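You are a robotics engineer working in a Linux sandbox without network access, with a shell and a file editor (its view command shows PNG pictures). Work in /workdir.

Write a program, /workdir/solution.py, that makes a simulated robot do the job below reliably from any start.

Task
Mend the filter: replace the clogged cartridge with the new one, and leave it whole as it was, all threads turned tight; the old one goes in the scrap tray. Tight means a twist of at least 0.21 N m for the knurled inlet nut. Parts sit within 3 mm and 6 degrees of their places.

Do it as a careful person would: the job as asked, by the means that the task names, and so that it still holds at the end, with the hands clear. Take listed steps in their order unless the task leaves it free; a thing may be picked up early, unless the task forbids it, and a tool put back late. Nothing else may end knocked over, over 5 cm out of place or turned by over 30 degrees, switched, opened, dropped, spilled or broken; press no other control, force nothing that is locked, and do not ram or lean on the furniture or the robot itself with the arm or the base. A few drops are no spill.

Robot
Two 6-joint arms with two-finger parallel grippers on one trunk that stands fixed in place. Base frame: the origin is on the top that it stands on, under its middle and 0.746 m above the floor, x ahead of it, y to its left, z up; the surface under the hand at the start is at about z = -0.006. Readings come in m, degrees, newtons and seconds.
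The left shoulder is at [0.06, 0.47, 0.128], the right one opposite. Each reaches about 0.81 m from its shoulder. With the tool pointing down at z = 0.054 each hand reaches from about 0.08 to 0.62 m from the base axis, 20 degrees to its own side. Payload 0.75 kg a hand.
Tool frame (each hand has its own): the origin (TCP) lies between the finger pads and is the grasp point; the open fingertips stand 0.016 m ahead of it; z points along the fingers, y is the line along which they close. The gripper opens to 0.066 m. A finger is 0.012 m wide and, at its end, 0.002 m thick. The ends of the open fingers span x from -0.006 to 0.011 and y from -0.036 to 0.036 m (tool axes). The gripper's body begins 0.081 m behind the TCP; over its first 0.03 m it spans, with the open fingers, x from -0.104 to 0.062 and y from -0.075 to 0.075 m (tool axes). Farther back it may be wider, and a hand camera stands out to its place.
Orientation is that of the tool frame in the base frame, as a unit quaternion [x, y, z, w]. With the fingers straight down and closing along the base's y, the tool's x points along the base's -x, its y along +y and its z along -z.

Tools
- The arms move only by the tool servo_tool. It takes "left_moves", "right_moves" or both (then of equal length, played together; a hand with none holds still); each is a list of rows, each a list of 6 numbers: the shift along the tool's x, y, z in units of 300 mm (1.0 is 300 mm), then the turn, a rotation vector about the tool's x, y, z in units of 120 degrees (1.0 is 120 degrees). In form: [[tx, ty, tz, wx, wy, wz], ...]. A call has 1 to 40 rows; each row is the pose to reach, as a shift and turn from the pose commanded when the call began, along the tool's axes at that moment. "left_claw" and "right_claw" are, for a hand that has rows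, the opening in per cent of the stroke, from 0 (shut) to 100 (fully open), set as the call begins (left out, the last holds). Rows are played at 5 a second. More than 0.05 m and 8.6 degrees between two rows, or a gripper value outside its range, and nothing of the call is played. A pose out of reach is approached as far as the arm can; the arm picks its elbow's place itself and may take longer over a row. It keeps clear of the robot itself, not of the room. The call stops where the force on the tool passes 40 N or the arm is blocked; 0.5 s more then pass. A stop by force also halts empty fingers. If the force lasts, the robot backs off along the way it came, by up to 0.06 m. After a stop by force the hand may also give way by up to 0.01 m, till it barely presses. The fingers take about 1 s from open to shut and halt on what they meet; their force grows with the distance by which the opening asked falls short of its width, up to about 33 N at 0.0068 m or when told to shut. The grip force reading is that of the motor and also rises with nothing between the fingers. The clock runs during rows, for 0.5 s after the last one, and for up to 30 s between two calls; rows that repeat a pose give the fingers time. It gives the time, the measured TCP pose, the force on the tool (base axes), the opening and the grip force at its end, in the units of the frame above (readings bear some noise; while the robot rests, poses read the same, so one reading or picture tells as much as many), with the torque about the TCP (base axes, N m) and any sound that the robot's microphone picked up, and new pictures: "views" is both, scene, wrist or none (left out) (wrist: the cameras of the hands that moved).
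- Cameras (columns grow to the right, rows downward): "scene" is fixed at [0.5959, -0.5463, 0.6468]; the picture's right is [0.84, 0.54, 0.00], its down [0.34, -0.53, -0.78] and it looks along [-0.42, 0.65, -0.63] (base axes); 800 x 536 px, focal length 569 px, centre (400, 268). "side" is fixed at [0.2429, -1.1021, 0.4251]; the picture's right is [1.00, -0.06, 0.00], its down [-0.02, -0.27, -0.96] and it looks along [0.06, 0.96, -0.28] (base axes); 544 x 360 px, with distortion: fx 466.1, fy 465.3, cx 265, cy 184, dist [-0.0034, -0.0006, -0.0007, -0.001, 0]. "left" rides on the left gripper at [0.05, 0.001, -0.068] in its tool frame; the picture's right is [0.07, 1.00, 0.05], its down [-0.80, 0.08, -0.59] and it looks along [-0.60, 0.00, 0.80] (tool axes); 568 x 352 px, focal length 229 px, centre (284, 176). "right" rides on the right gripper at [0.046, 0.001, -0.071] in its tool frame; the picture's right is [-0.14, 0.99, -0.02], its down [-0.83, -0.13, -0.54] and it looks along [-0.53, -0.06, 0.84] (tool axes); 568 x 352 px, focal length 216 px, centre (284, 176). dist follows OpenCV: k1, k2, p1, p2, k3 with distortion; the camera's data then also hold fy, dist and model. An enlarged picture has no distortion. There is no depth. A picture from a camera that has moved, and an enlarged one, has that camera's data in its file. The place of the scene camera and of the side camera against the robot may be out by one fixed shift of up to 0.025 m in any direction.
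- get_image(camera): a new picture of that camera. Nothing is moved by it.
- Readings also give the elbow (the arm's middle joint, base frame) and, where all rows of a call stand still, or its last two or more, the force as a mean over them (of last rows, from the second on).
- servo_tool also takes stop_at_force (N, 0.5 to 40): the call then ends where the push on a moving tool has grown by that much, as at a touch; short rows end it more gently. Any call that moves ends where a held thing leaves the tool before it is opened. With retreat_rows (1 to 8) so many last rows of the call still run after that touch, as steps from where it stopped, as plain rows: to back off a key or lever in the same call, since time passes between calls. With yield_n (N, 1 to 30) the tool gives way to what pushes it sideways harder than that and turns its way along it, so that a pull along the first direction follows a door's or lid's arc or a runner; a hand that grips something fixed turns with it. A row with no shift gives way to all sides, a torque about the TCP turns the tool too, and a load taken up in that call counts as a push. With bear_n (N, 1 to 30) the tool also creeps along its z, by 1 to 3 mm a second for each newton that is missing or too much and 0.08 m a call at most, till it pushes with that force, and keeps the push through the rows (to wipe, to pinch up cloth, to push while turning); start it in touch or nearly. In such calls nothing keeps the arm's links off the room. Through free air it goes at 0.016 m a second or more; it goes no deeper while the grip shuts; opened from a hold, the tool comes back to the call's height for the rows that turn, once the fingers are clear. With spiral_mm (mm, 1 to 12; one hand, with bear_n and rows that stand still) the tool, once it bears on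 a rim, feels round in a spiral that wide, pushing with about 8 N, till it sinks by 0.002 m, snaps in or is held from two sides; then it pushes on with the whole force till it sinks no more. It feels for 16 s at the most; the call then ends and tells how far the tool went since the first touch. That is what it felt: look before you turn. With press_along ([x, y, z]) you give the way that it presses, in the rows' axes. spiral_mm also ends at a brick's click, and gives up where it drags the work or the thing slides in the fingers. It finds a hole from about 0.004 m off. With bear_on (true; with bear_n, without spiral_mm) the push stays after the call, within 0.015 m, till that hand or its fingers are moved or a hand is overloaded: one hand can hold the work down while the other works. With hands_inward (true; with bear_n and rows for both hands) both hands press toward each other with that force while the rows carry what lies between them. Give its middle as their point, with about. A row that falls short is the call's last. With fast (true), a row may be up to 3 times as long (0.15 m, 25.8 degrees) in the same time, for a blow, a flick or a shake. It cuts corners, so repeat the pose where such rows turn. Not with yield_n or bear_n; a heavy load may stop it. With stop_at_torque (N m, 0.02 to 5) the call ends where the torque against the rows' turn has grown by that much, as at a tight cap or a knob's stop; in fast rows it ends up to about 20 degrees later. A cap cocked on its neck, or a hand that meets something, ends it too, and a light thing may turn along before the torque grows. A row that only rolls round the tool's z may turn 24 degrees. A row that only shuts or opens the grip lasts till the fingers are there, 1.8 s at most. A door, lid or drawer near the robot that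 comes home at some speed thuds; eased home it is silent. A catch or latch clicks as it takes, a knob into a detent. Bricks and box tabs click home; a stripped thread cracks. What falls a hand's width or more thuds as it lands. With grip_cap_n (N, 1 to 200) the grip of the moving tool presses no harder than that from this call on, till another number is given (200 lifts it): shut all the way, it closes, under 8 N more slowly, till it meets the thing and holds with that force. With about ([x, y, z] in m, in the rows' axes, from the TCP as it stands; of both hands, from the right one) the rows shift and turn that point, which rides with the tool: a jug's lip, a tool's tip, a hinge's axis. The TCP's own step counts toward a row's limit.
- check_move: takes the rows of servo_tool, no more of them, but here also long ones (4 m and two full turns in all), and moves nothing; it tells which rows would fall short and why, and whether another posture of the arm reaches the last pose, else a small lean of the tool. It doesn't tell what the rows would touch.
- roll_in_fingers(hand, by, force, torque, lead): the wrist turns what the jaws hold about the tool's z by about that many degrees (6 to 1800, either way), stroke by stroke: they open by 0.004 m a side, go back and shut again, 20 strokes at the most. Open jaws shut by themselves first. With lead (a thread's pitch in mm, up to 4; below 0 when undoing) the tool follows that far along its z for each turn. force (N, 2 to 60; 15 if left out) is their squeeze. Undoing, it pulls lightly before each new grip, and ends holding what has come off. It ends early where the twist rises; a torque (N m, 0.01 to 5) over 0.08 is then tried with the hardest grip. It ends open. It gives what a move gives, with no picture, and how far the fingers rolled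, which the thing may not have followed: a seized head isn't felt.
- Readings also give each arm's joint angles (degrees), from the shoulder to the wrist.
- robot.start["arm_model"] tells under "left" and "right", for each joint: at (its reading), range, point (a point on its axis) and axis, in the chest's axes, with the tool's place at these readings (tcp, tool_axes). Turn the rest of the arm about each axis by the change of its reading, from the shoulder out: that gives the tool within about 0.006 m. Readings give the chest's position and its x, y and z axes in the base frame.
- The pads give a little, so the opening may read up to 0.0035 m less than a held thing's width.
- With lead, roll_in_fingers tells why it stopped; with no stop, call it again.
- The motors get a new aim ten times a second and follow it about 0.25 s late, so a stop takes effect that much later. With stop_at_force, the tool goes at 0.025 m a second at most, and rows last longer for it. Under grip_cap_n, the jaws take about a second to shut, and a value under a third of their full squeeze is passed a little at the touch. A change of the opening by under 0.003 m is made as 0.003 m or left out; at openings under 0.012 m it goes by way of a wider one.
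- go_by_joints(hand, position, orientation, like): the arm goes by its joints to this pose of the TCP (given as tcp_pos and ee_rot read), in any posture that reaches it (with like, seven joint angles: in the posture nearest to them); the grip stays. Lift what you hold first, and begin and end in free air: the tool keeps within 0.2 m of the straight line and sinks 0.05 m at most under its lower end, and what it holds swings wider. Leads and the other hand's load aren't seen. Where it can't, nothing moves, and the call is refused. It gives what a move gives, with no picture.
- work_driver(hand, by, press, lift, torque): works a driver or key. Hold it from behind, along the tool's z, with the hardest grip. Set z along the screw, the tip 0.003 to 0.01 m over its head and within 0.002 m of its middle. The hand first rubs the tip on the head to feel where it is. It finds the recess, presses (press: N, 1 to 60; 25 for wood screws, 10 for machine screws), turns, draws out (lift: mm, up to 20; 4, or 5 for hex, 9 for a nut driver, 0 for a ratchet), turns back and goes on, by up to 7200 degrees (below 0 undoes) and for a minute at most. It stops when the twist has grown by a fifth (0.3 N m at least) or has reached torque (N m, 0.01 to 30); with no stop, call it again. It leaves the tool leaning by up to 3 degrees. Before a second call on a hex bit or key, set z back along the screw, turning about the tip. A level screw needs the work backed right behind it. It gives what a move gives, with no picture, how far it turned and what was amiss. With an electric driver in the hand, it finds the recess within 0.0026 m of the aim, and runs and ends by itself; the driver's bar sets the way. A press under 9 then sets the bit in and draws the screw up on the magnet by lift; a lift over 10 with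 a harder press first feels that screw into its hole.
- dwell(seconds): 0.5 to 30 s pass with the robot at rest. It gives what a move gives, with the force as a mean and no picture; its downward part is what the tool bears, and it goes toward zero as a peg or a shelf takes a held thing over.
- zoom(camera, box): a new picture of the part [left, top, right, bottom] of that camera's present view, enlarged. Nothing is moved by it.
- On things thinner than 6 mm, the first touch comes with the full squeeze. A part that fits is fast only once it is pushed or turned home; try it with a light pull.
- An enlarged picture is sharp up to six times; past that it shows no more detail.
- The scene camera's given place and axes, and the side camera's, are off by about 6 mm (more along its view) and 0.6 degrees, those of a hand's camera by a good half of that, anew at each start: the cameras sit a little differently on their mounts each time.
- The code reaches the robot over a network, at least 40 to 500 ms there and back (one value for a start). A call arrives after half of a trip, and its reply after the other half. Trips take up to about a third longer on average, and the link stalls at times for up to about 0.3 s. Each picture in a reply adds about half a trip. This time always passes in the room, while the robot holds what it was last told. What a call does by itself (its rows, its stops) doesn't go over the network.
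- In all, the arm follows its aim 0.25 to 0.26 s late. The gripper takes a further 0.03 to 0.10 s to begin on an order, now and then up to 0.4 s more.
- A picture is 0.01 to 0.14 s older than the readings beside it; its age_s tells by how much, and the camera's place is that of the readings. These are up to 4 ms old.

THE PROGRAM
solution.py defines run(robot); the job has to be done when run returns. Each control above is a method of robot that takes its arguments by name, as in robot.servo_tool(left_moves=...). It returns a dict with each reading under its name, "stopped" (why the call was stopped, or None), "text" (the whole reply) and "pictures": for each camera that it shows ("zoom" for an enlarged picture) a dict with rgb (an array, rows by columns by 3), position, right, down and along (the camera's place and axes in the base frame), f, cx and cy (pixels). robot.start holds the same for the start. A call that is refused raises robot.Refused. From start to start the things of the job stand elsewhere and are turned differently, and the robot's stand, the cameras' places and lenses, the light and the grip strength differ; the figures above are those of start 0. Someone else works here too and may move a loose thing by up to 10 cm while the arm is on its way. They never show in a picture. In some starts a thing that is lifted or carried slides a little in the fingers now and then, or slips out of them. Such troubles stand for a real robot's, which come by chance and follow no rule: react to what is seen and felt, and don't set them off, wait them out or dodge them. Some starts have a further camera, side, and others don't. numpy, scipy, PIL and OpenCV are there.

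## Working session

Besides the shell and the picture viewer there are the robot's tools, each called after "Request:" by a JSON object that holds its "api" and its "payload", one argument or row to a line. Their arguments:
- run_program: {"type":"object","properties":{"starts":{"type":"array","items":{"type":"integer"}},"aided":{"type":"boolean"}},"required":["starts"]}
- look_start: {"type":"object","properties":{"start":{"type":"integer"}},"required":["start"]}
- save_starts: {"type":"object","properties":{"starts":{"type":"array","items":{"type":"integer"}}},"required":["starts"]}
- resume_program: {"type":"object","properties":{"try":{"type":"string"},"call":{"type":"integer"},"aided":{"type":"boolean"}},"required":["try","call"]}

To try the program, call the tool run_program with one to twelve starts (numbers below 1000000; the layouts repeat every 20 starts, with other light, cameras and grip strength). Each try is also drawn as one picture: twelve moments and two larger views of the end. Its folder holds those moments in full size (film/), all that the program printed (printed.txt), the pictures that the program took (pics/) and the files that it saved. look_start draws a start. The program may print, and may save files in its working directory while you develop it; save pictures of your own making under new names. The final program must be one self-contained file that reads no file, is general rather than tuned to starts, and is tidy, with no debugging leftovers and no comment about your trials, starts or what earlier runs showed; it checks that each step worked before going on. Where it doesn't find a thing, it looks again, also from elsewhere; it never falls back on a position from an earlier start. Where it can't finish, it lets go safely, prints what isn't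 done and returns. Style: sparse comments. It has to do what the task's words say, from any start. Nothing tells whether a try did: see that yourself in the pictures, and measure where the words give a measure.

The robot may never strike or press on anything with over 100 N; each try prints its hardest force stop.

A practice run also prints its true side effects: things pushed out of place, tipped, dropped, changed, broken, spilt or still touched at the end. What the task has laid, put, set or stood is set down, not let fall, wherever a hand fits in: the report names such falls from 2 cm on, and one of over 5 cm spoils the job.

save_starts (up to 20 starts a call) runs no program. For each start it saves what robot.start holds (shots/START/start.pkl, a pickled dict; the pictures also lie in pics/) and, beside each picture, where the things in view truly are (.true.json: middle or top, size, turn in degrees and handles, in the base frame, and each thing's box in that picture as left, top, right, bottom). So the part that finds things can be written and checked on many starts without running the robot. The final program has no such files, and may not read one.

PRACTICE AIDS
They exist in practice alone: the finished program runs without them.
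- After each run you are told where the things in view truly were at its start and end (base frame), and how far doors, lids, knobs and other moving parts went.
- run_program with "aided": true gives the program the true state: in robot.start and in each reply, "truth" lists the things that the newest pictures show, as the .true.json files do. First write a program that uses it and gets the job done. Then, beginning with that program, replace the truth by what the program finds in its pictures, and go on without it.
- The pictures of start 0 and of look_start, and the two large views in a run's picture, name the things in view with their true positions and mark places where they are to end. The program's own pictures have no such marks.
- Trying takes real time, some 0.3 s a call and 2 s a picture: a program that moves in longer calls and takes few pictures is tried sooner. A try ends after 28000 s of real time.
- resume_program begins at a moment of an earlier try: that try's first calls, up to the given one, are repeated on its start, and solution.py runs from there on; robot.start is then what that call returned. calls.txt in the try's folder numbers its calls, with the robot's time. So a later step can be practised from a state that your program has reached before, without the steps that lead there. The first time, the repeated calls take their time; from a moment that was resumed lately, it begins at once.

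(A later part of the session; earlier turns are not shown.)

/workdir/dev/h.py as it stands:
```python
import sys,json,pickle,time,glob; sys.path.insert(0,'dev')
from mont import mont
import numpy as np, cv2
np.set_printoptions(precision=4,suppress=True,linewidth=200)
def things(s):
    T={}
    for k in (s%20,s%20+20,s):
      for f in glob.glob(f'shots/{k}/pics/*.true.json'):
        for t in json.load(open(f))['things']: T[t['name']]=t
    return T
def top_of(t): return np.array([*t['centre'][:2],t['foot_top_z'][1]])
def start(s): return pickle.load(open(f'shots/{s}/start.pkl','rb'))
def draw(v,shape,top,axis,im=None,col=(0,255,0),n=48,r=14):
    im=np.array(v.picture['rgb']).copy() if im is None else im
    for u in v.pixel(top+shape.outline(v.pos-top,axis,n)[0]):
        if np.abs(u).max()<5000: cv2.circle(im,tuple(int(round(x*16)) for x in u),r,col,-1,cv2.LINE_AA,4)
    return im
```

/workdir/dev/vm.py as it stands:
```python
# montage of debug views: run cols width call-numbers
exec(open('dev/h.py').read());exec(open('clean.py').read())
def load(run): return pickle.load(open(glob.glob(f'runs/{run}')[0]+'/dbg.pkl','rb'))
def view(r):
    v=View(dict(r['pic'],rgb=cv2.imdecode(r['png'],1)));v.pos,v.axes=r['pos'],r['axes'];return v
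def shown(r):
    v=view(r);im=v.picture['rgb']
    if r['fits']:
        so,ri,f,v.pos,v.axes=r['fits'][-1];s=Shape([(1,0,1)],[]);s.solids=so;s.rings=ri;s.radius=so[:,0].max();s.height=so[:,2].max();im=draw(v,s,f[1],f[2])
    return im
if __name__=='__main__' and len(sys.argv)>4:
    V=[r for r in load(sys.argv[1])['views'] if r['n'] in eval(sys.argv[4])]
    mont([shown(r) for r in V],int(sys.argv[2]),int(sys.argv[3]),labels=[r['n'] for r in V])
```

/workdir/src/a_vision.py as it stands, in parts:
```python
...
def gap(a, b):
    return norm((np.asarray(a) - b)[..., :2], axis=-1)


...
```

```bash
cd /workdir && for s in 1 2 3 4 5 6 7 8 9 10 11 12; do f=runs/015_start$s/printed.txt; echo == $s $(grep -o "k [0-9.]* nut slack [-0-9.]*" $f) strokes $(awk '/UNSCREW/{f=1} /STEP shell/{f=0} f' $f | grep -c "roll -1[0-9][0-9]") $(grep -o "FILTER.*" $f | grep -o "\[0\.[0-9]*, 0\.1[0-9]*\])" | tr '\n' ' '); awk '/STEP nut filter/{f=1} f' $f | grep "grip nut\|caught\|askew\|SCREW_ON" | head -8 | cut -c1-190; done
```

```text
== 1 k 0.9932 nut slack 3.4 strokes 12 [0.035, 0.115]) [0.118, 0.144])
[244   495]  grip nut 0.60 [-0.7  0.3 -7.1] [ 4.4 -0. ] w 0.0295 top-foot [ 39.9 134.6  46.5] TRUE err [-8.2 -4.9 -1.1] tilt 0
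[246   500]   grip nut 0.68 [-0.9  0.6 -7.6] [-0.3 -0. ] w 0.0295 top-foot [  0.6  -0.9 169.6] TRUE err [-9.5 -6.4 -3. ] tilt 5
[248   503]   grip nut 0.64 [-0.8  0.4 -7.7] [-0.3  0. ] w 0.0295 top-foot [  1.4  -0.9 175.1] TRUE err [-9.7 -5.3 -1.5] tilt 1
[254   511]   grip nut 0.59 [-0.7  0.5 -8.2] [-0.3  0. ] w 0.0295 top-foot [  0.7   0.1 159.3] TRUE err [-9.4 -5.4 -1.3] tilt 0
the nut caught on its way down
[256   514]   grip nut 0.66 [-1.4  0.4 -7.8] [-0.3  0. ] w 0.0295 top-foot [  0.4   0.4 175.7] TRUE err [-9.7 -6.1 -1.9] tilt 1
[258   516]   grip nut 0.66 [-0.9  0.6 -7.9] [-0.3  0. ] w 0.0295 top-foot [  0.1   1.1 177. ] TRUE err [-10.   -5.4  -0.6] tilt 0
[264   524]   grip nut 0.58 [-1.1  0.4 -8.2] [-0.3  0. ] w 0.0295 top-foot [  0.6  -0.1 159.4] TRUE err [-9.5 -5.6 -1.2] tilt 0
== 2 k 1.0065 nut slack 0.4 strokes 12 [0.035, 0.118]) [0.118, 0.145])
== 3 k 0.9898 nut slack 0.2 strokes 14 [0.034, 0.114]) [0.114, 0.14])
[352   593]  grip nut 0.68 [-0.4  0.3 -9.4] [-0.1  0. ] w 0.0294 top-foot [  94.8 -104.6   45.9] TRUE err [-1.1 -1.8 -2.1] tilt 0
[354   598]   grip nut 0.65 [-0.1  0.1 -9.1] [-0.1  0. ] w 0.0294 top-foot [  0.    0.3 169.9] TRUE err [-0.8 -0.  -3.1] tilt 0
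[362   606]   grip nut 0.68 [-1.1  0.2 -8.3] [-0.1  0. ] w 0.0294 top-foot [  0.    1.2 157.3] TRUE err [-0.9 -0.1 -3.7] tilt 0
the nut caught on its way down
[364   608]   grip nut 0.66 [-0.9 -0.2 -8.8] [-0.1  0. ] w 0.0294 top-foot [ -1.1   2.3 177.1] TRUE err [-1.   0.1 -3.8] tilt 0
[366   610]   grip nut 0.63 [-0.6  0.1 -9. ] [-0.1  0. ] w 0.0294 top-foot [ -2.    1.  176.7] TRUE err [-1.8 -0.3 -3.3] tilt 0
[371   616]   grip nut 0.69 [-1.8 -0.1 -8. ] [-0.1  0. ] w 0.0294 top-foot [  0.3   1.4 157.2] TRUE err [-0.6  0.1 -3.8] tilt 0
[371   616]   SCREW_ON right
== 4 k 1.0321 nut slack 1.8 strokes 11 [0.036, 0.12]) [0.121, 0.148])
[506   977]  grip nut 0.62 [-0.7 -0.  -8.2] [ 2.9 -0. ] w 0.0318 top-foot [-111.3   78.9   45.2] TRUE err [-7.  -4.6 -0.6] tilt 1
[508   982]   grip nut 0.60 [-1.1  0.1 -7.6] [2.9 0. ] w 0.0318 top-foot [  2.2   0.1 175.6] TRUE err [-8.4 -6.5 -1.1] tilt 3
[514   990]   grip nut 0.61 [-0.6  0.4 -8.4] [2.9 0. ] w 0.031 top-foot [ -0.1  -0.1 163.6] TRUE err [-8.8 -5.6  0.8] tilt 0
the nut caught on its way down
[516   992]   grip nut 0.64 [-0.4  0.1 -7.6] [7.5 0. ] w 0.031 top-foot [ -1.2   1.1 181.8] TRUE err [-8.9 -5.5  0. ] tilt 0
[518   994]   grip nut 0.64 [-1.   0.3 -7.9] [3.1 0. ] w 0.031 top-foot [ -0.2   1.  183.5] TRUE err [-7.9 -6.6 -1.3] tilt 5
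[520   996]   grip nut 0.64 [-0.9  0.1 -7.5] [7.1 0. ] w 0.031 top-foot [ -0.5   0.2 181.1] TRUE err [-8.2 -6.4 -0.7] tilt 1
the nut sits askew in the fingers
== 5 k 0.9993 nut slack 2.5 strokes 10 [0.043, 0.125]) [0.127, 0.154])
== 6 k 1.0120 nut slack 2.1 strokes 9 [0.033, 0.114]) [0.115, 0.141])
== 7 k 1.0295 nut slack 1.3 strokes 10 [0.038, 0.121]) [0.123, 0.15])
[286   518]  grip nut 0.65 [ 0.5  0.4 -7.7] [ 4.5 -0. ] w 0.0309 top-foot [-136.4   41.8   46.8] TRUE err [-3.9  1.8 -0.9] tilt 0
[288   523]   grip nut 0.70 [ 0.8  0.2 -8.1] [-0.4  0. ] w 0.0309 top-foot [  1.8   0.7 175.3] TRUE err [-4.7  0.6 -1.4] tilt 5
[290   525]   grip nut 0.65 [ 0.3  0.3 -7.5] [-0.4  0. ] w 0.0309 top-foot [  2.1  -1.5 178.5] TRUE err [-4.4  1.4 -1.2] tilt 0
[296   531]   grip nut 0.64 [ 0.5  0.2 -8.5] [-0.4  0. ] w 0.0309 top-foot [  0.1   0.3 163.1] TRUE err [-4.5  1.2  0.4] tilt 0
[296   531]   SCREW_ON left
== 8 k 1.0035 nut slack 2.8 strokes 11 [0.038, 0.12]) [0.123, 0.149])
== 9 k 1.0312 nut slack 1.5 strokes 13 [0.033, 0.116]) [0.116, 0.143])
[297   630]  grip nut 0.65 [ 1.3  0.3 -8. ] [2.5 0. ] w 0.0305 top-foot [-135.7   44.3   48.7] TRUE err [7.4 3.6 0.8] tilt 0
[299   635]   grip nut 0.66 [ 1.1 -0.1 -7.9] [-0.1  0. ] w 0.0305 top-foot [  2.3   0.4 176.5] TRUE err [ 8.4  5.7 -0.4] tilt 3
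[305   644]   grip nut 0.61 [ 1.3  0.3 -8.1] [-0.1  0. ] w 0.0305 top-foot [ -0.1  -0.1 165.4] TRUE err [8.  6.2 0.5] tilt 0
the nut caught on its way down
[307   647]   grip nut 0.67 [ 0.8  0.  -7.8] [-0.1  0. ] w 0.0305 top-foot [  0.6  -1.  182.3] TRUE err [7.7 5.3 0.4] tilt 0
[309   650]   grip nut 0.67 [ 0.9  0.3 -7.5] [-0.1  0. ] w 0.0305 top-foot [  0.9  -0.6 182.9] TRUE err [ 8.   5.7 -0. ] tilt 0
[315   658]   grip nut 0.61 [ 0.2 -0.2 -8. ] [-0.1  0. ] w 0.0305 top-foot [ -0.2  -0.2 165.4] TRUE err [7.9 6.1 0.5] tilt 0
the nut caught on its way down
== 10 k 0.9941 nut slack 0.6 strokes 11 [0.035, 0.116]) [0.116, 0.142])
[297   608]  grip nut 0.62 [-1.1  0.3 -7.6] [-0.2 -0. ] w 0.0298 top-foot [-129.5   51.2   42.5] TRUE err [ 1.6 -2.3  0.2] tilt 0
[299   613]   grip nut 0.66 [-0.8  0.3 -8.2] [-0.2 -0. ] w 0.0298 top-foot [  1.1   3.5 169.1] TRUE err [ 2.2 -1.1  1.9] tilt 0
[308   624]   grip nut 0.63 [-3.3  0.  -6.7] [2.7 0. ] w 0.0298 top-foot [  1.1  -1.8 154.3] TRUE err [ 2.2 -2.3  0. ] tilt 0
[308   624]   SCREW_ON left
== 11 k 0.9757 nut slack 0.7 strokes 11 [0.031, 0.11]) [0.11, 0.135])
[278   516]  grip nut 0.60 [ 1.4 -0.2 -8.6] [-0.2  0. ] w 0.0299 top-foot [  8.4 143.7  44.1] TRUE err [-1.8 -9.6 -0.2] tilt 0
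[280   521]   grip nut 0.68 [ 1.6 -0.3 -8.1] [-0.2 -0. ] w 0.0299 top-foot [ -0.9   0.6 167.1] TRUE err [-5.2 -9.7 -1.2] tilt 1
[284   526]   grip nut 0.62 [ 2.  -0.4 -8.9] [-0.2  0. ] w 0.0299 top-foot [ -0.   -0.4 153.6] TRUE err [-5.3 -8.7 -0.7] tilt 0
[284   526]   SCREW_ON left
== 12 k 0.9860 nut slack 1.3 strokes 11 [0.033, 0.114]) [0.114, 0.14])
[411   749]  grip nut 0.62 [ 0.7 -0.6 -8. ] [-0.1 -0. ] w 0.0298 top-foot [-53.3 127.   44.8] TRUE err [10.2  0.2 -0.5] tilt 0
[413   754]   grip nut 0.67 [ 0.9 -0.7 -8.4] [-0.1 -0. ] w 0.0298 top-foot [  3.5  -2.1 168.4] TRUE err [10.1  1.1 -0.9] tilt 0
[419   762]   grip nut 0.64 [-2.7 -0.6 -7.3] [-0.1 -0. ] w 0.0296 top-foot [  1.1  -2.7 154.8] TRUE err [10.6 -0.6 -2.6] tilt 5
[419   762]   SCREW_ON left
```

```bash
cd /workdir && awk '/UNSCREW/{f=1} /STEP shell/{f=0} f' runs/015_start9/printed.txt | cut -c1-170 | head -40; awk '/STEP nut filter/{f=1} f' runs/015_start9/printed.txt | cut -c1-170 | head -50
```

```text
[ 48   102]  UNSCREW left
[ 54   112]   roll -15 False [ -0.3  -0.5 148.5] q 75.0 F [0.9, -3.8, -0.4] Tz -0.04 w 0.0314 32.5
[ 55   115]   roll -165 False [ -0.2   0.3 149.3] q -89.9 F [0.0, 1.4, 0.1] Tz -0.01 w 0.0314 32.5
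[ 60   126]   roll -180 False [ -1.2  -0.5 148.5] q -89.2 F [-0.7, -1.4, 7.9] Tz -0.11 w 0.0314 33.2
[ 65   137]   roll -179 False [ -1.3  -0.4 148.9] q -89.2 F [1.5, -2.0, 0.0] Tz -0.08 w 0.0314 33.1
[ 71   149]   roll -180 False [ -1.   -0.3 150.2] q -90.0 F [3.5, -5.1, -0.6] Tz -0.03 w 0.0314 32.8
[ 77   162]   roll -180 False [ -0.8  -0.7 149.8] q -89.4 F [-3.8, 4.1, -0.9] Tz -0.06 w 0.0314 32.6
[ 82   173]   roll -180 False [ -0.2  -0.1 151.8] q -89.5 F [2.5, -5.5, 1.5] Tz -0.07 w 0.0314 33.3
[ 86   182]   roll -180 False [ -0.6  -0.1 152.5] q -89.2 F [3.9, -8.0, 0.6] Tz -0.07 w 0.0314 33.3
[ 91   193]   roll -180 False [ -0.3  -0.3 153. ] q -89.7 F [-2.4, 4.0, 6.4] Tz -0.04 w 0.0311 33.3
[ 99   208]   roll -180 False [ -0.6  -0.4 155.8] q -89.7 F [0.7, 0.9, 0.0] Tz -0.03 w 0.0305 33.2
[105   222]   roll -180 False [ -0.   -0.1 154.1] q -89.2 F [-0.5, 1.0, 6.4] Tz -0.05 w 0.0305 33.1
[113   237]   roll -179 False [ -0.4  -0.3 154.8] q -89.8 F [3.7, -9.2, 1.3] Tz -0.05 w 0.0305 33.2
[120   251]   roll -180 False [ -0.1  -0.1 156.2] q -89.8 F [-0.6, 1.7, 0.4] Tz -0.01 w 0.0305 32.6
[126   264]   roll -180 False [ -0.2   0.3 153. ] q -90.0 F [-0.4, 0.7, -0.9] Tz -0.03 w 0.0305 33.0
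[128   267]  feel False left [ 0.4 -0.4 -0.9] F [-0.3, -0.9, -4.1]
[129   267]  grip nut 0.65 [ -0.2   0.1 -12.3] [ 0. -0.] w 0.0305 top-foot [  0.3   0.9 181.5] TRUE err [8.4 6.2 0.6] tilt 1
[129   267]  SET_DOWN left [104.  172.   15.9]
[131   274]   grip nut 0.65 [ -0.1   0.1 -12.5] [ 0. -0.] w 0.0305 top-foot [-135.8   44.1   47.8] TRUE err [7.3 3.4 0.9] tilt 0
[133   279]   feel True left [-1.4  0.2 10.7] F [0.2, -0.9, 3.1]
[136   283]   locate left r16 score 0.73 [102.9 172.4  16.4] d [ 0.4  0.2 -2.3] tilt [-0.4  2.4]
[136   283]  sight nut True [102.9 172.8  17.6] TRUE err [6.9 3.8 0.6] tilt 0
[287   611] STEP nut filter
[287   611]  plan left [102.9 172.8  10.1] q [-81.8 -73.5 118.2   0.   45.3  -1.8] lean 0
[289   616]   locate left r16 score 0.71 [102.8 172.5  16.9] d [-0.2 -0.3 -0.7] tilt [-2.2  3.1]
[289   616]  sight nut True [102.9 172.2  16.8] TRUE err [ 6.9  3.2 -0.2] tilt 0
[293   623]  settle [0.1 0.4 1.2] rot [ 0.1 -0.1 -0.1] calls 4
[294   625]  feel False left [-1.  -1.1  0.8] F [-0.8, -1.3, 3.3]
[296   630]  feel False left [-0.7  0.2  0.2] F [0.3, 0.0, -5.5]
[297   630]  grip nut 0.65 [ 1.3  0.3 -8. ] [2.5 0. ] w 0.0305 top-foot [-135.7   44.3   48.7] TRUE err [7.4 3.6 0.8] tilt 0
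[297   630]  THREAD_ON left
[299   635]   grip nut 0.66 [ 1.1 -0.1 -7.9] [-0.1  0. ] w 0.0305 top-foot [  2.3   0.4 176.5] TRUE err [ 8.4  5.7 -0.4] tilt 3
[302   640]   settle [0.2 0.1 2.9] rot [-0.1  0.   0. ] calls 3
[303   642]   feel True left [-0.4 -0.5  9.8] F [0.1, 0.5, -0.8]
[304   644]   feel True left [-0.4 -0.5  9.7] F [-2.1, 2.8, -1.5]
[305   644]   grip nut 0.61 [ 1.3  0.3 -8.1] [-0.1  0. ] w 0.0305 top-foot [ -0.1  -0.1 165.4] TRUE err [8.  6.2 0.5] tilt 0
the nut caught on its way down
[306   647]   feel False left [ 0.6 -0.3  4.1] F [-0.7, -0.5, -4.9]
[307   647]   grip nut 0.67 [ 0.8  0.  -7.8] [-0.1  0. ] w 0.0305 top-foot [  0.6  -1.  182.3] TRUE err [7.7 5.3 0.4] tilt 0
[309   650]   grip nut 0.67 [ 0.9  0.3 -7.5] [-0.1  0. ] w 0.0305 top-foot [  0.9  -0.6 182.9] TRUE err [ 8.   5.7 -0. ] tilt 0
[312   654]   settle [-0.2  0.1  2.9] rot [0.  0.2 0.4] calls 3
[313   656]   feel True left [-0.2  0.5  9.5] F [-0.8, 2.8, 2.7]
[314   658]   feel True left [-0.1  0.6  9.5] F [0.1, 0.5, 4.8]
[315   658]   grip nut 0.61 [ 0.2 -0.2 -8. ] [-0.1  0. ] w 0.0305 top-foot [ -0.2  -0.2 165.4] TRUE err [7.9 6.1 0.5] tilt 0
the nut caught on its way down
[316   661]   feel False left [ 0.1 -0.9  4.3] F [-0.1, -1.8, -3.4]
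[317   661]   grip nut 0.66 [-0.   0.3 -7.3] [-0.1  0. ] w 0.0305 top-foot [  0.5  -1.1 182.1] TRUE err [8.6 6.2 0.2] tilt 0
[319   664]   grip nut 0.64 [-0.2 -0.1 -7.6] [-0.1  0. ] w 0.0305 top-foot [  0.4  -1.2 183.1] TRUE err [7.6 5.1 0.2] tilt 0
[323   670]   settle [-0.1  0.3  1.6] rot [0.2 0.  0.1] calls 4
[324   672]   feel True left [ 0.5 -1.2  9.7] F [0.7, -2.0, 5.1]
[325   674]   feel True left [ 0.5 -1.1  9.7] F [-0.6, 0.3, -1.3]
[326   674]   grip nut 0.62 [-1.8 -0.3 -6.7] [-0.1  0. ] w 0.0305 top-foot [  0.3  -1.3 164.3] TRUE err [ 8.4  5.  -0.6] tilt 0
the nut caught on its way down
[327   677]   feel False left [-0.   0.1  3.7] F [-0.4, 0.1, -4.9]
[328   677]   grip nut 0.66 [-0.8  0.1 -7.1] [-0.1  0. ] w 0.0305 top-foot [  0.1  -0.2 182.6] TRUE err [8.3 6.1 0.7] tilt 0
[330   680]   grip nut 0.65 [-1.2  0.1 -7.4] [-0.1  0. ] w 0.0305 top-foot [  0.3  -0.4 182.4] TRUE err [8.5 5.9 0.5] tilt 0
[332   684]   settle [-0.4 -0.1  4.8] rot [0.1 0.1 0. ] calls 2
[333   686]   feel True left [-0.5  0.5  9.8] F [-1.3, 1.3, 5.4]
[334   687]   feel True left [-0.6  0.7  9.7] F [0.2, 1.7, 4.8]
[335   687]   grip nut 0.61 [-0.9  0.2 -7.3] [-0.1  0. ] w 0.0305 top-foot [  0.1  -0.3 165. ] TRUE err [8.3 6.  0.1] tilt 0
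the nut caught on its way down
[336   690]   feel False left [ 0.9 -0.9  4. ] F [-0.2, 0.4, -5.1]
[337   690]   grip nut 0.64 [-1.  -0.1 -7.4] [-0.1  0. ] w 0.0305 top-foot [  0.7  -1.5 182.6] TRUE err [7.9 5.8 0.7] tilt 0
[339   693]   grip nut 0.66 [-0.9 -0.  -7. ] [-0.1  0. ] w 0.0305 top-foot [  0.7  -0.7 182.8] TRUE err [ 7.8  5.6 -0.1] tilt 0
[342   698]   settle [-0.4 -0.1  0.6] rot [0.2 0.3 0. ] calls 3
[343   700]   feel True left [-1.3 -0.8  9.5] F [-1.4, 1.6, 3.0]
[344   702]   feel True left [-1.4 -0.8  9.4] F [-0.4, -1.8, 1.0]
[345   702]   grip nut 0.60 [-1.1  0.  -7.3] [-0.1  0. ] w 0.0305 top-foot [  0.1  -0.3 165.1] TRUE err [8.2 6.  0.2] tilt 0
the nut caught on its way down
[346   705]   feel False left [1.3 1.1 3.8] F [-0.6, 0.6, -4.7]
[347   705]   grip nut 0.66 [-1.2 -0.1 -7.1] [-0.1  0. ] w 0.0305 top-foot [  1.3   0.6 182.1] TRUE err [7.4 5.9 0.2] tilt 1
[349   708]   grip nut 0.66 [-1.3  0.1 -7. ] [-0.1  0. ] w 0.0305 top-foot [  1.4   0.9 183.7] TRUE err [ 8.6  6.2 -0.2] tilt 1
```

```bash
cd /workdir && cat > /tmp/t.py <<'E'
exec(open('dev/vm.py').read())
for s in (1,3,4,7,9,10,11,12):
    D=load(f'015_start{s}');out=[]
    for r in D['views']:
        T=r['truth']
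        if 'knurled inlet nut' in T and 'filter shell' in T:
            n,h=T['knurled inlet nut'],T['filter shell']
            if gap(np.array(n['centre']),np.array(h['centre']))<.01:
                x=(round((n['centre'][2]-h['centre'][2])*1e3),n['tilt'])
                if not out or out[-1][1]!=x: out.append((r['n'],x))
    print(s,out)
print(T)
E
python3 /tmp/t.py
```

```text
1 [(3, (56, 0)), (113, (81, 1)), (246, (76, 5)), (248, (81, 1)), (254, (65, 0)), (256, (81, 1)), (258, (82, 0)), (264, (65, 0)), (266, (81, 0)), (273, (65, 0)), (275, (83, 0)), (293, (75, 5)), (295, (77, 0)), (300, (65, 0)), (302, (83, 0)), (304, (82, 0)), (309, (65, 0)), (311, (82, 0)), (318, (67, 12)), (320, (83, 12)), (322, (82, 4)), (324, (79, 2)), (341, (75, 0)), (346, (65, 0)), (348, (81, 0)), (350, (80, 1)), (356, (65, 0)), (358, (82, 1)), (370, (64, 1)), (372, (81, 0)), (374, (82, 0)), (391, (75, 5)), (393, (77, 0)), (401, (65, 0)), (403, (82, 0)), (405, (83, 0)), (412, (65, 0)), (414, (82, 0)), (416, (83, 0)), (421, (65, 0)), (423, (84, 1)), (425, (82, 1)), (441, (78, 1)), (446, (65, 0)), (448, (81, 0)), (455, (65, 0)), (457, (81, 0)), (459, (80, 0)), (464, (65, 0)), (466, (81, 1)), (474, (67, 6)), (476, (82, 6)), (478, (83, 1)), (498, (75, 5)), (500, (78, 0)), (505, (65, 0)), (507, (82, 1)), (509, (82, 0)), (514, (65, 0)), (516, (82, 1)), (523, (65, 0)), (592, (83, 0)), (594, (77, 1)), (611, (75, 5)), (613, (78, 0)), (620, (65, 0)), (622, (81, 1)), (624, (79, 1)), (633, (66, 6)), (635, (83, 6)), (637, (82, 5)), (654, (74, 0)), (659, (65, 0)), (661, (81, 0)), (663, (82, 0)), (679, (75, 0)), (685, (65, 0)), (687, (82, 0)), (691, (79, 1))]
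3 [(3, (53, 0)), (131, (79, 1)), (354, (76, 0)), (362, (64, 0)), (364, (84, 0)), (366, (83, 0)), (371, (64, 0)), (476, (53, 0))]
4 [(3, (57, 0)), (115, (81, 2)), (508, (78, 3)), (514, (66, 0)), (516, (84, 0)), (518, (86, 5)), (520, (84, 1)), (536, (76, 7)), (538, (81, 0)), (548, (66, 0)), (626, (55, 0))]
7 [(3, (56, 0)), (100, (82, 1)), (288, (77, 5)), (290, (81, 0)), (296, (65, 0)), (376, (55, 0))]
9 [(3, (56, 0)), (129, (82, 1)), (299, (78, 3)), (305, (66, 0)), (307, (83, 0)), (309, (84, 0)), (315, (66, 0)), (317, (83, 0)), (319, (84, 0)), (326, (66, 0)), (328, (84, 0)), (330, (83, 0)), (335, (66, 0)), (337, (84, 0)), (345, (66, 0)), (347, (83, 1)), (349, (85, 1)), (354, (66, 0)), (356, (86, 0)), (373, (75, 5)), (375, (79, 0)), (380, (66, 0)), (382, (84, 0)), (384, (81, 0)), (391, (66, 0)), (393, (83, 0)), (402, (66, 0)), (404, (84, 0)), (422, (76, 0)), (427, (66, 0)), (429, (83, 0)), (431, (84, 0)), (438, (66, 0)), (440, (84, 0)), (448, (66, 0)), (450, (83, 0)), (452, (82, 1)), (457, (66, 0)), (459, (85, 0)), (461, (82, 0)), (466, (66, 0)), (468, (84, 0)), (477, (66, 0)), (479, (82, 0)), (495, (77, 4)), (502, (66, 0)), (504, (70, 0)), (506, (72, 0)), (508, (72, 1)), (514, (66, 0)), (516, (84, 0)), (523, (66, 0)), (525, (84, 0)), (533, (66, 0)), (535, (84, 0)), (542, (66, 0)), (544, (68, 1)), (546, (70, 6)), (550, (71, 5)), (552, (68, 2)), (554, (72, 5)), (556, (79, 3)), (572, (80, 3)), (580, (66, 0)), (582, (82, 0)), (590, (66, 0)), (592, (83, 0)), (605, (66, 0)), (607, (84, 0)), (625, (76, 4)), (634, (66, 0)), (636, (84, 0)), (654, (76, 0)), (661, (66, 0)), (663, (85, 0)), (670, (66, 0)), (672, (83, 0)), (674, (84, 1)), (680, (66, 0)), (682, (84, 0)), (689, (66, 0)), (691, (85, 0)), (693, (83, 0)), (698, (66, 0)), (700, (83, 1)), (702, (84, 1)), (712, (66, 0)), (714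, (84, 0)), (731, (79, 0)), (736, (66, 0)), (738, (85, 0)), (747, (66, 0)), (749, (85, 0)), (751, (84, 1)), (758, (66, 0)), (760, (84, 0)), (768, (66, 0)), (770, (83, 1)), (772, (82, 1)), (777, (66, 0)), (779, (83, 0)), (781, (84, 0)), (786, (66, 0)), (788, (84, 0)), (804, (77, 0)), (809, (66, 0)), (811, (85, 1)), (820, (66, 0)), (822, (84, 0)), (829, (66, 0)), (831, (84, 0)), (840, (66, 0)), (842, (83, 0)), (849, (66, 0)), (851, (67, 1)), (853, (71, 6)), (855, (70, 6)), (857, (73, 1)), (862, (66, 0)), (864, (82, 0)), (880, (76, 4)), (886, (66, 0)), (888, (83, 0)), (895, (66, 0)), (897, (84, 0)), (899, (82, 1)), (904, (66, 0)), (906, (84, 0)), (908, (83, 0)), (924, (79, 1)), (931, (66, 0)), (933, (83, 0)), (935, (84, 0)), (940, (66, 0)), (942, (84, 0)), (944, (84, 1)), (949, (66, 0)), (951, (70, 0)), (953, (72, 0)), (962, (67, 3)), (964, (84, 3)), (966, (85, 2)), (971, (66, 0)), (973, (68, 1)), (975, (70, 6)), (977, (71, 5)), (979, (67, 0))]
10 [(3, (54, 0)), (114, (79, 0)), (299, (76, 0)), (308, (63, 0)), (365, (54, 0))]
11 [(3, (52, 0)), (106, (64, 0)), (108, (74, 0)), (280, (75, 1)), (284, (61, 0)), (360, (52, 0))]
12 [(3, (54, 0)), (128, (79, 0)), (413, (77, 0)), (419, (64, 5)), (490, (53, 0))]
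{'new cartridge': {'name': 'new cartridge', 'centre': [0.269, -0.001, 0.073], 'size': [0.043, 0.043, 0.023], 'yaw': 175.0, 'tilt': 0, 'foot_top_z': [0.062, 0.085]}, 'carbon cartridge': {'name': 'carbon cartridge', 'centre': [0.269, -0.001, 0.096], 'size': [0.043, 0.043, 0.023], 'yaw': -117.0, 'tilt': 0, 'foot_top_z': [0.085, 0.108]}, 'filter shell': {'name': 'filter shell', 'centre': [0.269, -0.001, 0.073], 'size': [0.054, 0.054, 0.08], 'yaw': -103.0, 'tilt': 0, 'foot_top_z': [0.033, 0.114]}, 'knurled inlet nut': {'name': 'knurled inlet nut', 'centre': [0.269, -0.002, 0.126], 'size': [0.032, 0.032, 0.026], 'yaw': -148.0, 'tilt': 0, 'foot_top_z': [0.114, 0.139]}, 'clogged cartridge': {'name': 'clogged cartridge', 'centre': [0.319, -0.287, 0.007], 'size': [0.043, 0.043, 0.023], 'yaw': -155.0, 'tilt': 0, 'foot_top_z': [-0.004, 0.019]}, 'scrap': {'name': 'scrap', 'top': [0.317, -0.288, -0.004], 'size': [0.106, 0.093], 'yaw': -86.0}, 'scrap tray': {'name': 'scrap tray', 'centre': [0.317, -0.288, 0.003], 'size': [0.111, 0.099, 0.021], 'yaw': -86.0, 'tilt': 0, 'foot_top_z': [-0.008, 0.013]}, 'leaflet': {'name': 'leaflet', 'centre': [0.539, 0.005, 0.133], 'size': [0.447, 0.205, 0.282], 'yaw': -107.0, 'tilt': 0, 'foot_top_z': [-0.008, 0.274]}}
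```

```bash
cd /workdir && awk '/STEP clogged/{f=1} f' runs/015_start2/printed.txt | cut -c1-190 | head -50; grep -h "FILTER\|tray_in\|spot" runs/015_start2/printed.txt | head -7 | cut -c1-150
```

```text
[159   289] STEP clogged cartridge tray
[159   289]  spot [124.  -84.   17.5] bare 0.066
[159   289]  plan left [194.  157.3  85.8] q [-66.8 -75.9 103.5   0.   62.4   3.2] lean 0
[161   291]   locate left r22 score 0.64 [194.3 158.   88.7] d [0.4 0.7 0.4] tilt [-0.9  0.6]
[161   291]   colour clogged rg 0.39 rb 0.80 lum -0.42
[161   291]  sight clogged cartridge True [194.3 157.9  88.5] TRUE err [-3.7 -0.1  0.5] tilt 0
[163   294]  settle [ 0.  -0.4  4.8] rot [-0.2  0.1 -0. ] calls 2
[164   296]  feel False left [-0.5  0.4 -0.3] F [0.7, -0.1, 2.3]
[166   303]  feel False left [-1.4 -0.8 -0.2] F [0.6, -0.7, -3.4]
[167   303]  grip clogged cartridge 0.80 [-0.9  0.1 -1.6] [-0.1  0. ] w 0.0419 top-foot [ -1.5  -1.3 170. ] TRUE err [-4.5 -1.  -1.6] tilt 0
[167   303]  SET_DOWN left [124.  -84.   17.5]
[169   308]   grip clogged cartridge 0.83 [-0.1  0.1 -1.3] [-0.1  0. ] w 0.0419 top-foot [ -73.3 -241.5   41.4] TRUE err [-4.3  0.8 -4.2] tilt 0
[171   312]   feel True left [-1.7  4.3  6.5] F [-1.5, 8.7, -0.7]
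[174   315]   locate left r22 score 0.85 [120.6 -74.8  14.7] d [-1.7  4.9 -1.3] tilt [-0.3  0.3]
[174   315]   colour clogged rg 0.39 rb 0.83 lum -0.28
[174   315]  sight clogged cartridge True [120.6 -74.7  15.2] TRUE err [-4.4  1.3 -1.8] tilt 0
[174   315] STEP clogged cartridge tray
[175   324]  CALIBRATE right cartridge [194.  157.3  65.1]
[178   331]   locate right r22 score 0.63 [195.7 162.7  58.2] d [ 1.7  5.4 -6.9] tilt [ 0.8 -0.9]
[180   335]   locate right r22 score 0.66 [195.  159.4  63. ] d [ 1.   1.8 -1.6] tilt [ 2.1 -1. ]
[182   337]   locate right r22 score 0.66 [193.5 157.8  62.9] d [-0.7 -0.3 -1.3] tilt [ 1.2 -2.5]
[184   340]   locate right r22 score 0.64 [193.4 160.1  63.1] d [-1.2  2.7 -0.6] tilt [-0.7 -0.4]
[186   343]   locate right r22 score 0.63 [195.9 158.7  61.6] d [ 0.3  0.3 -1.6] tilt [-1.4 -3. ]
[188   346]   locate right r22 score 0.62 [196.5 157.3  63.3] d [0.3 0.1 0.2] tilt [-3.6 -1.9]
[190   348]   locate right r22 score 0.64 [196.7 156.6  61.8] d [-0.1 -0.3 -1.2] tilt [-2.2 -2.5]
[192   351]   locate right r22 score 0.65 [197.3 155.6  62.1] d [ 0.3 -0.7 -1.2] tilt [-2.3 -1.3]
[192   351]   solve 8 [196.8 154.8  63.8] k 0.9987 [ 0.1 -0.3 -0.  -0.8  1.1 -2.2] [ 0.3 -0.6 -5.1] res [0.3 0.2 0.4 0.6 0.1 0.1 0.3 0.4]
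[192   351]  plan right [120.6 -74.7  12.7] q [ 81.3 -58.9  95.2   0.   53.8  71.3] lean 0
[193   353]    ! ['stops so far: 1, the hardest at 60 N', 'stopped in row 3 (right hand): the force on the tool passed its limit at 60 N (the readings are from after the']
[194   354]    ! ['stops so far: 2, the hardest at 60 N', 'stopped in row 3 (right hand): the force on the tool passed its limit at 40 N (the readings are from after the']
the right arm was held up: stopped in row 3 (right hand): the force on the tool passed its limit at 40 N (the readings are from after the stop); the commanded pose is now the measured one
[194   354] STEP clogged cartridge tray
[194   354]  plan right [120.6 -74.7  12.7] q [ 81.3 -58.9  95.2   0.   53.8  71.3] lean 0
[195   355]    ! ['stops so far: 3, the hardest at 60 N', 'stopped in row 3 (right hand): the force on the tool passed its limit at 55 N (the readings are from after the']
[196   357]    ! ['stops so far: 4, the hardest at 60 N', 'stopped in row 3 (right hand): the force on the tool passed its limit at 40 N (the readings are from after the']
the right arm was held up: stopped in row 3 (right hand): the force on the tool passed its limit at 40 N (the readings are from after the stop); the commanded pose is now the measured one
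[196   357] STEP clogged cartridge tray
[196   357]  plan right [120.6 -74.7  12.7] q [ 81.3 -58.9  95.2   0.   53.8  71.3] lean 0
[197   358]    ! ['stops so far: 5, the hardest at 61 N', 'stopped in row 3 (right hand): the force on the tool passed its limit at 61 N (the readings are from after the']
[198   359]    ! ['stops so far: 6, the hardest at 61 N', 'stopped in row 3 (right hand): the force on the tool passed its limit at 49 N (the readings are from after the']
the right arm was held up: stopped in row 3 (right hand): the force on the tool passed its limit at 49 N (the readings are from after the stop); the commanded pose is now the measured one
[198   359] STEP clogged cartridge tray
[198   359]  plan right [120.6 -74.7  12.7] q [ 81.3 -58.9  95.2   0.   53.8  71.3] lean 0
[199   360]    ! ['stops so far: 7, the hardest at 61 N', 'stopped in row 3 (right hand): the force on the tool passed its limit at 48 N (the readings are from after the']
[200   362]    ! ['stops so far: 8, the hardest at 61 N', 'stopped in row 3 (right hand): the force on the tool passed its limit at 40 N (the readings are from after the']
the right arm was held up: stopped in row 3 (right hand): the force on the tool passed its limit at 40 N (the readings are from after the stop); the commanded pose is now the measured one
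[200   362] STEP clogged cartridge tray
[200   362]  plan right [120.6 -74.7  12.7] q [ 81.3 -58.9  95.2   0.   53.8  71.3] lean 0
[201   363]    ! ['stops so far: 9, the hardest at 64 N', 'stopped in row 3 (right hand): the force on the tool passed its limit at 64 N (the readings are from after the']
[202   364]    ! ['stops so far: 10, the hardest at 64 N', 'stopped in row 2 (right hand): the force on the tool passed its limit at 60 N (the readings are from after the']
[ 28    56] FILTER foot [194.  157.3  -5.6] k 1.0065 nut slack 0.4 [('filter shell', [0.198, 0.158, 0.077], [0.035, 0.118]), ('knurled inlet nut', [0.
[ 33    61]  tray_in scene [ 284.7 -150.4   -2.1] [0.285, -0.142, 0.003]
[ 43    75]  spot [ 56.  172.   20.5] bare 0.077
[124   226]  spot [284.  268.   75.9] bare 0.058
[142   263]  spot [276.   44.   17.5] bare 0.058
[159   289]  spot [124.  -84.   17.5] bare 0.066
```

View /workdir/runs/015_start2/film.png

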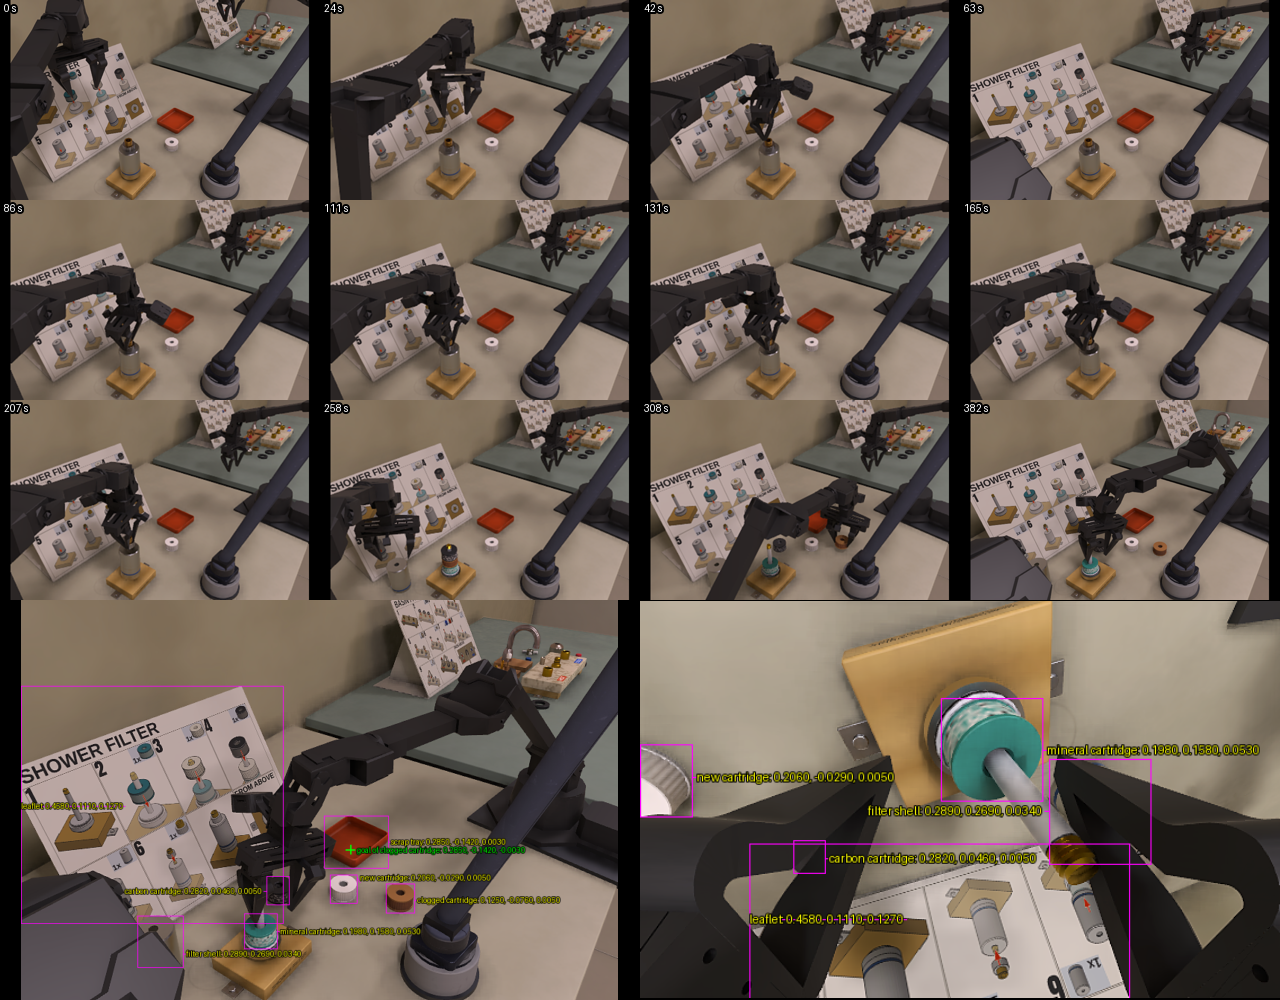

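```bash
cd /workdir && awk '/STEP clogged/{f=1} f' runs/015_start6/printed.txt | grep -v "locate\|colour\|settle" | cut -c1-200 | head -32; for s in 1 3 4 7 9 10 11 12; do echo == $s; grep -v "^\[\|caught\|askew" runs/015_start$s/printed.txt | cut -c1-150 | uniq -c | head -8;  grep "  !" runs/015_start$s/printed.txt | cut -c1-200 | head -5; done
```

```text
[138   234] STEP clogged cartridge tray
[138   234]  spot [-156.    16.    15.2] bare 0.062
[138   234]  plan left [135.8  90.9  83.9] q [-78.7 -67.9  93.1  -0.   64.8   1.3] lean 0
[140   236]  sight clogged cartridge True [134.7  90.7  87.7] TRUE err [-4.3  4.7  2.7] tilt 0
[144   242]  feel False left [-0.2  0.1  0.2] F [0.6, -1.0, 3.5]
[146   247]  feel False left [ 0.2 -0.7 -1.4] F [-0.5, 0.4, -4.7]
[147   247]  grip clogged cartridge 0.78 [ 0.1  0.  -5.4] [ 2.9 -0. ] w 0.042 top-foot [ -0.1  -0.3 173.1] TRUE err [-4.3  5.6  4. ] tilt 0
[147   247]  SET_DOWN left [-156.    16.    15.2]
the left arm was held up: None
[149   252] STEP clogged cartridge tray
[149   252]  spot [292.  232.   15.2] bare 0.063
[149   252]  SET_DOWN left [292.  232.   15.2]
[151   260]   grip clogged cartridge 0.80 [ 0.2  0.  -5.7] [2.9 0. ] w 0.042 top-foot [157.7 147.2  45. ] TRUE err [-7.5  7.1  0.9] tilt 3
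[153   264]   feel True left [ 2.6  3.2 10.7] F [0.4, -0.9, 2.3]
[155   267]  spot [-156.    16.    15.2] bare 0.062
[155   267]  plan left [294.6 235.2  15.4] q [-45.  -69.4 111.   -0.   48.4   5. ] lean 0
[157   268]  sight clogged cartridge True [293.9 236.3  17.6] TRUE err [-8.1  7.3  3.6] tilt 0
[160   272]  feel False left [ 0.2  1.6 -0.3] F [1.0, -2.2, 3.2]
[162   276]  feel False left [ 0.   1.  -0.9] F [-0.2, 0.4, -4.5]
[163   276]  grip clogged cartridge 0.79 [-2.2  0.  -3.8] [0.1 0. ] w 0.0418 top-foot [159.3 146.5  44.6] TRUE err [-6.9  7.4  3.5] tilt 0
[163   276]  SET_DOWN left [-156.    16.    15.2]
the left arm was held up: None
[165   284] STEP clogged cartridge tray
[165   284]  spot [292.  232.   15.2] bare 0.063
[165   284]  SET_DOWN left [292.  232.   15.2]
[167   292]   grip clogged cartridge 0.80 [-1.8  0.1 -3.4] [6.9 0. ] w 0.0416 top-foot [157.7 145.1  42.1] TRUE err [-8.5  8.   0. ] tilt 5
[169   294]   grip clogged cartridge 0.79 [-1.8  0.3 -3.2] [6.9 0. ] w 0.0416 top-foot [158.8 138.9  45.6] TRUE err [-7.4  6.8  2.6] tilt 1
[171   298]   feel True left [ 2.1 -1.7 10. ] F [0.0, -0.5, 1.3]
[173   300]  spot [-156.    16.    15.2] bare 0.062
[173   300]  plan left [294.1 230.2  14.7] q [-45.7 -68.8 110.3  -0.   48.5   4.3] lean 0
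[175   302]  sight clogged cartridge True [293.3 230.6  17.3] TRUE err [-7.7  7.6  3.3] tilt 0
[181   309]  feel False left [-0.6 -0.7  1.3] F [0.3, -0.1, 2.8]
== 1
      2 a part would not come up
      1 the nut slipped out of the fingers
      1 Stopped: the nut could not be put on the filter. Not done: tighten the nut.
== 3
      1 the carbon cartridge slipped out of the fingers
      1 the clogged cartridge slipped out of the fingers
      1 The filter is mended; the nut took 0.37 N m.
[168   292]     ! ['stopped in row 17 (right hand): the held thing left the tool; the commanded pose is now the measured one']
[209   352]     ! ['stopped in row 9 (right hand): the held thing left the tool; the commanded pose is now the measured one']
[469   827]       ! ['stopped in row 11 (right hand): the torque grew by the amount asked; the commanded pose is now the measured on']
== 4
      1 the nut slipped out of the fingers
      2 the shell slipped out of the fingers
      2 the shell is not where it was
      1 the shell slipped out of the fingers
      1 The filter is mended; the nut took 0.42 N m.
[116   212]     ! ['heard: thud', 'stopped in row 8 (left hand): the held thing left the tool; the commanded pose is now the measured one']
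[247   446]     ! ['stopped in row 10 (left hand): the held thing left the tool; the commanded pose is now the measured one']
[297   560]     ! ['heard: thud', 'stopped in row 12 (left hand): the held thing left the tool; the commanded pose is now the measured one']
[467   901]     ! ['stopped in row 19 (left hand): the held thing left the tool; the commanded pose is now the measured one']
[620  1205]       ! ['stopped in row 32 (left hand): the torque grew by the amount asked; the commanded pose is now the measured one']
== 7
      1 the shell is not where it was
      1 The filter is mended; the nut took 0.43 N m.
[369   682]       ! ['stopped in row 18 (left hand): the torque grew by the amount asked; the commanded pose is now the measured one']
== 9
      5 the nut would not go on
      1 the nut slipped out of the fingers
      1 Stopped: the nut could not be put on the filter. Not done: tighten the nut.
[980  1712]     ! ['stopped in row 4 (left hand): the held thing left the tool; the commanded pose is now the measured one']
== 10
      1 the clogged cartridge is not where it was
      1 The filter is mended; the nut took 0.52 N m.
[359   750]       ! ['stopped in row 14 (left hand): the torque grew by the amount asked; the commanded pose is now the measured one']
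== 11
      1 The filter is mended; the nut took 0.45 N m.
[354   668]       ! ['stopped in row 15 (left hand): the torque grew by the amount asked; the commanded pose is now the measured one']
== 12
      1 the new cartridge would not go on
      1 The filter is mended; the nut took 0.38 N m.
[484   929]       ! ['stopped in row 28 (left hand): the torque grew by the amount asked; the commanded pose is now the measured one']
```

```bash
cd /workdir && awk '/STEP new cartridge filter/{f=1} f' runs/015_start12/printed.txt | grep -v "locate\|colour" | cut -c1-170 | head -34
```

```text
[225   427] STEP new cartridge filter
[226   433]  plan left [ 91.1 -71.3  12.9] q [-83.7 -34.2  51.6  -8.7  72.1 -81. ] lean 8
[228   441]  sight new cartridge True [ 90.8 -71.3  15.3] TRUE err [10.8  0.7  0.3] tilt 0
[231   445]  settle [-0.7  0.3  1.7] rot [ 0.1  0.1 -0.1] calls 3
[232   447]  feel False left [ 0.9 -1.3  2. ] F [0.2, -0.4, 2.4]
[235   452]  feel False left [ 0.5  1.4 -2.2] F [0.9, -4.0, -3.6]
[236   452]  grip new cartridge 0.83 [ 0.9 -0.8 -1.6] [ 8.2 -0. ] w 0.0418 top-foot [-188.3  -71.6   39.1] TRUE err [11.3 -0.4 -0.3] tilt 0
[236   452]  THREAD_ON left
[238   456]   grip new cartridge 0.79 [ 1.3 -0.7 -1.5] [ 8.2 -0. ] w 0.0418 top-foot [  4.    2.2 168.1] TRUE err [ 9.6  1.3 -0.3] tilt 2
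[240   459]   settle [ 0.6 -0.   3.5] rot [-0.2 -0.3 -0. ] calls 2
[241   464]   feel True left [-0.7  0.5 38.5] F [-1.6, 3.9, -6.1]
[242   466]   feel True left [-0.6  0.5 39.4] F [-2.4, 3.3, -4.8]
[243   466]   grip new cartridge 0.74 [ 1.1 -0.7 -1.7] [ 8.2 -0. ] w 0.0417 top-foot [ -0.5   0.4 126.6] TRUE err [10.1  1.5  0.2] tilt 1
the new cartridge caught on its way down
[244   470]   feel False left [-0.9  1.1  4.3] F [-5.5, 9.2, -4.5]
[245   470]   grip new cartridge 0.80 [ 1.1 -0.8 -1.3] [ 8.2 -0. ] w 0.0417 top-foot [ -1.4   1.3 172.3] TRUE err [10.2  1.5 -0.1] tilt 1
[247   472]   grip new cartridge 0.80 [ 0.9 -0.5 -1.5] [ 8.2 -0. ] w 0.0417 top-foot [ -0.8  -0.7 173.8] TRUE err [ 9.8  1.4 -0.6] tilt 1
[254   482]   settle [-1.2  1.4 -0.6] rot [0.5 0.4 0.2] calls 7
[255   483]   feel True left [-0.1  1.1 65.3] F [2.0, -2.5, 0.6]
[256   485]   feel True left [-0.1  0.8 64.9] F [2.5, -5.6, 2.2]
[257   485]   grip new cartridge 0.80 [ 1.  -0.6 -1.1] [ 8.2 -0. ] w 0.0417 top-foot [ -0.2   0.7 151.5] TRUE err [10.4  0.8 -0.9] tilt 1
the new cartridge caught on its way down
[258   487]   feel False left [-0.5  0.3  1.4] F [-2.9, 5.4, -3.8]
[259   487]   grip new cartridge 0.80 [ 1.2 -1.  -1.3] [ 8.2 -0. ] w 0.0417 top-foot [ -0.9   0.6 170. ] TRUE err [ 9.6  0.7 -0.4] tilt 1
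[261   490]   grip new cartridge 0.80 [ 1.3 -0.9 -1.2] [ 8.2 -0. ] w 0.0417 top-foot [ -0.3   0.4 169. ] TRUE err [10.2  1.6 -0.4] tilt 1
[265   495]   settle [-0.1  0.4  0.9] rot [-0.1 -0.  -0. ] calls 4
[266   497]   feel True left [ 0.2  0.3 65.1] F [4.0, -7.8, 0.7]
[267   498]   feel True left [ 0.5 -0.1 60.8] F [3.6, -6.1, 2.2]
[268   500]   feel True left [ 0.6 -0.3 52.1] F [0.9, -1.5, 0.1]
[269   501]   feel True left [ 0.7 -0.2 48.2] F [0.4, -1.0, -1.4]
[270   501]   grip new cartridge 0.81 [ 1.2 -0.5 -1.4] [ 8.2 -0. ] w 0.0417 top-foot [ -0.6   0.2 135.7] TRUE err [10.   1.4 -0.7] tilt 1
the new cartridge caught on its way down
[271   504]   feel False left [-1.7 -0.8  3.3] F [-2.6, 4.3, -3.9]
[272   504]   grip new cartridge 0.79 [ 1.  -0.5 -1.6] [ 8.2 -0. ] w 0.0417 top-foot [ -2.1  -0.6 171.8] TRUE err [10.4  1.5 -0.6] tilt 1
```

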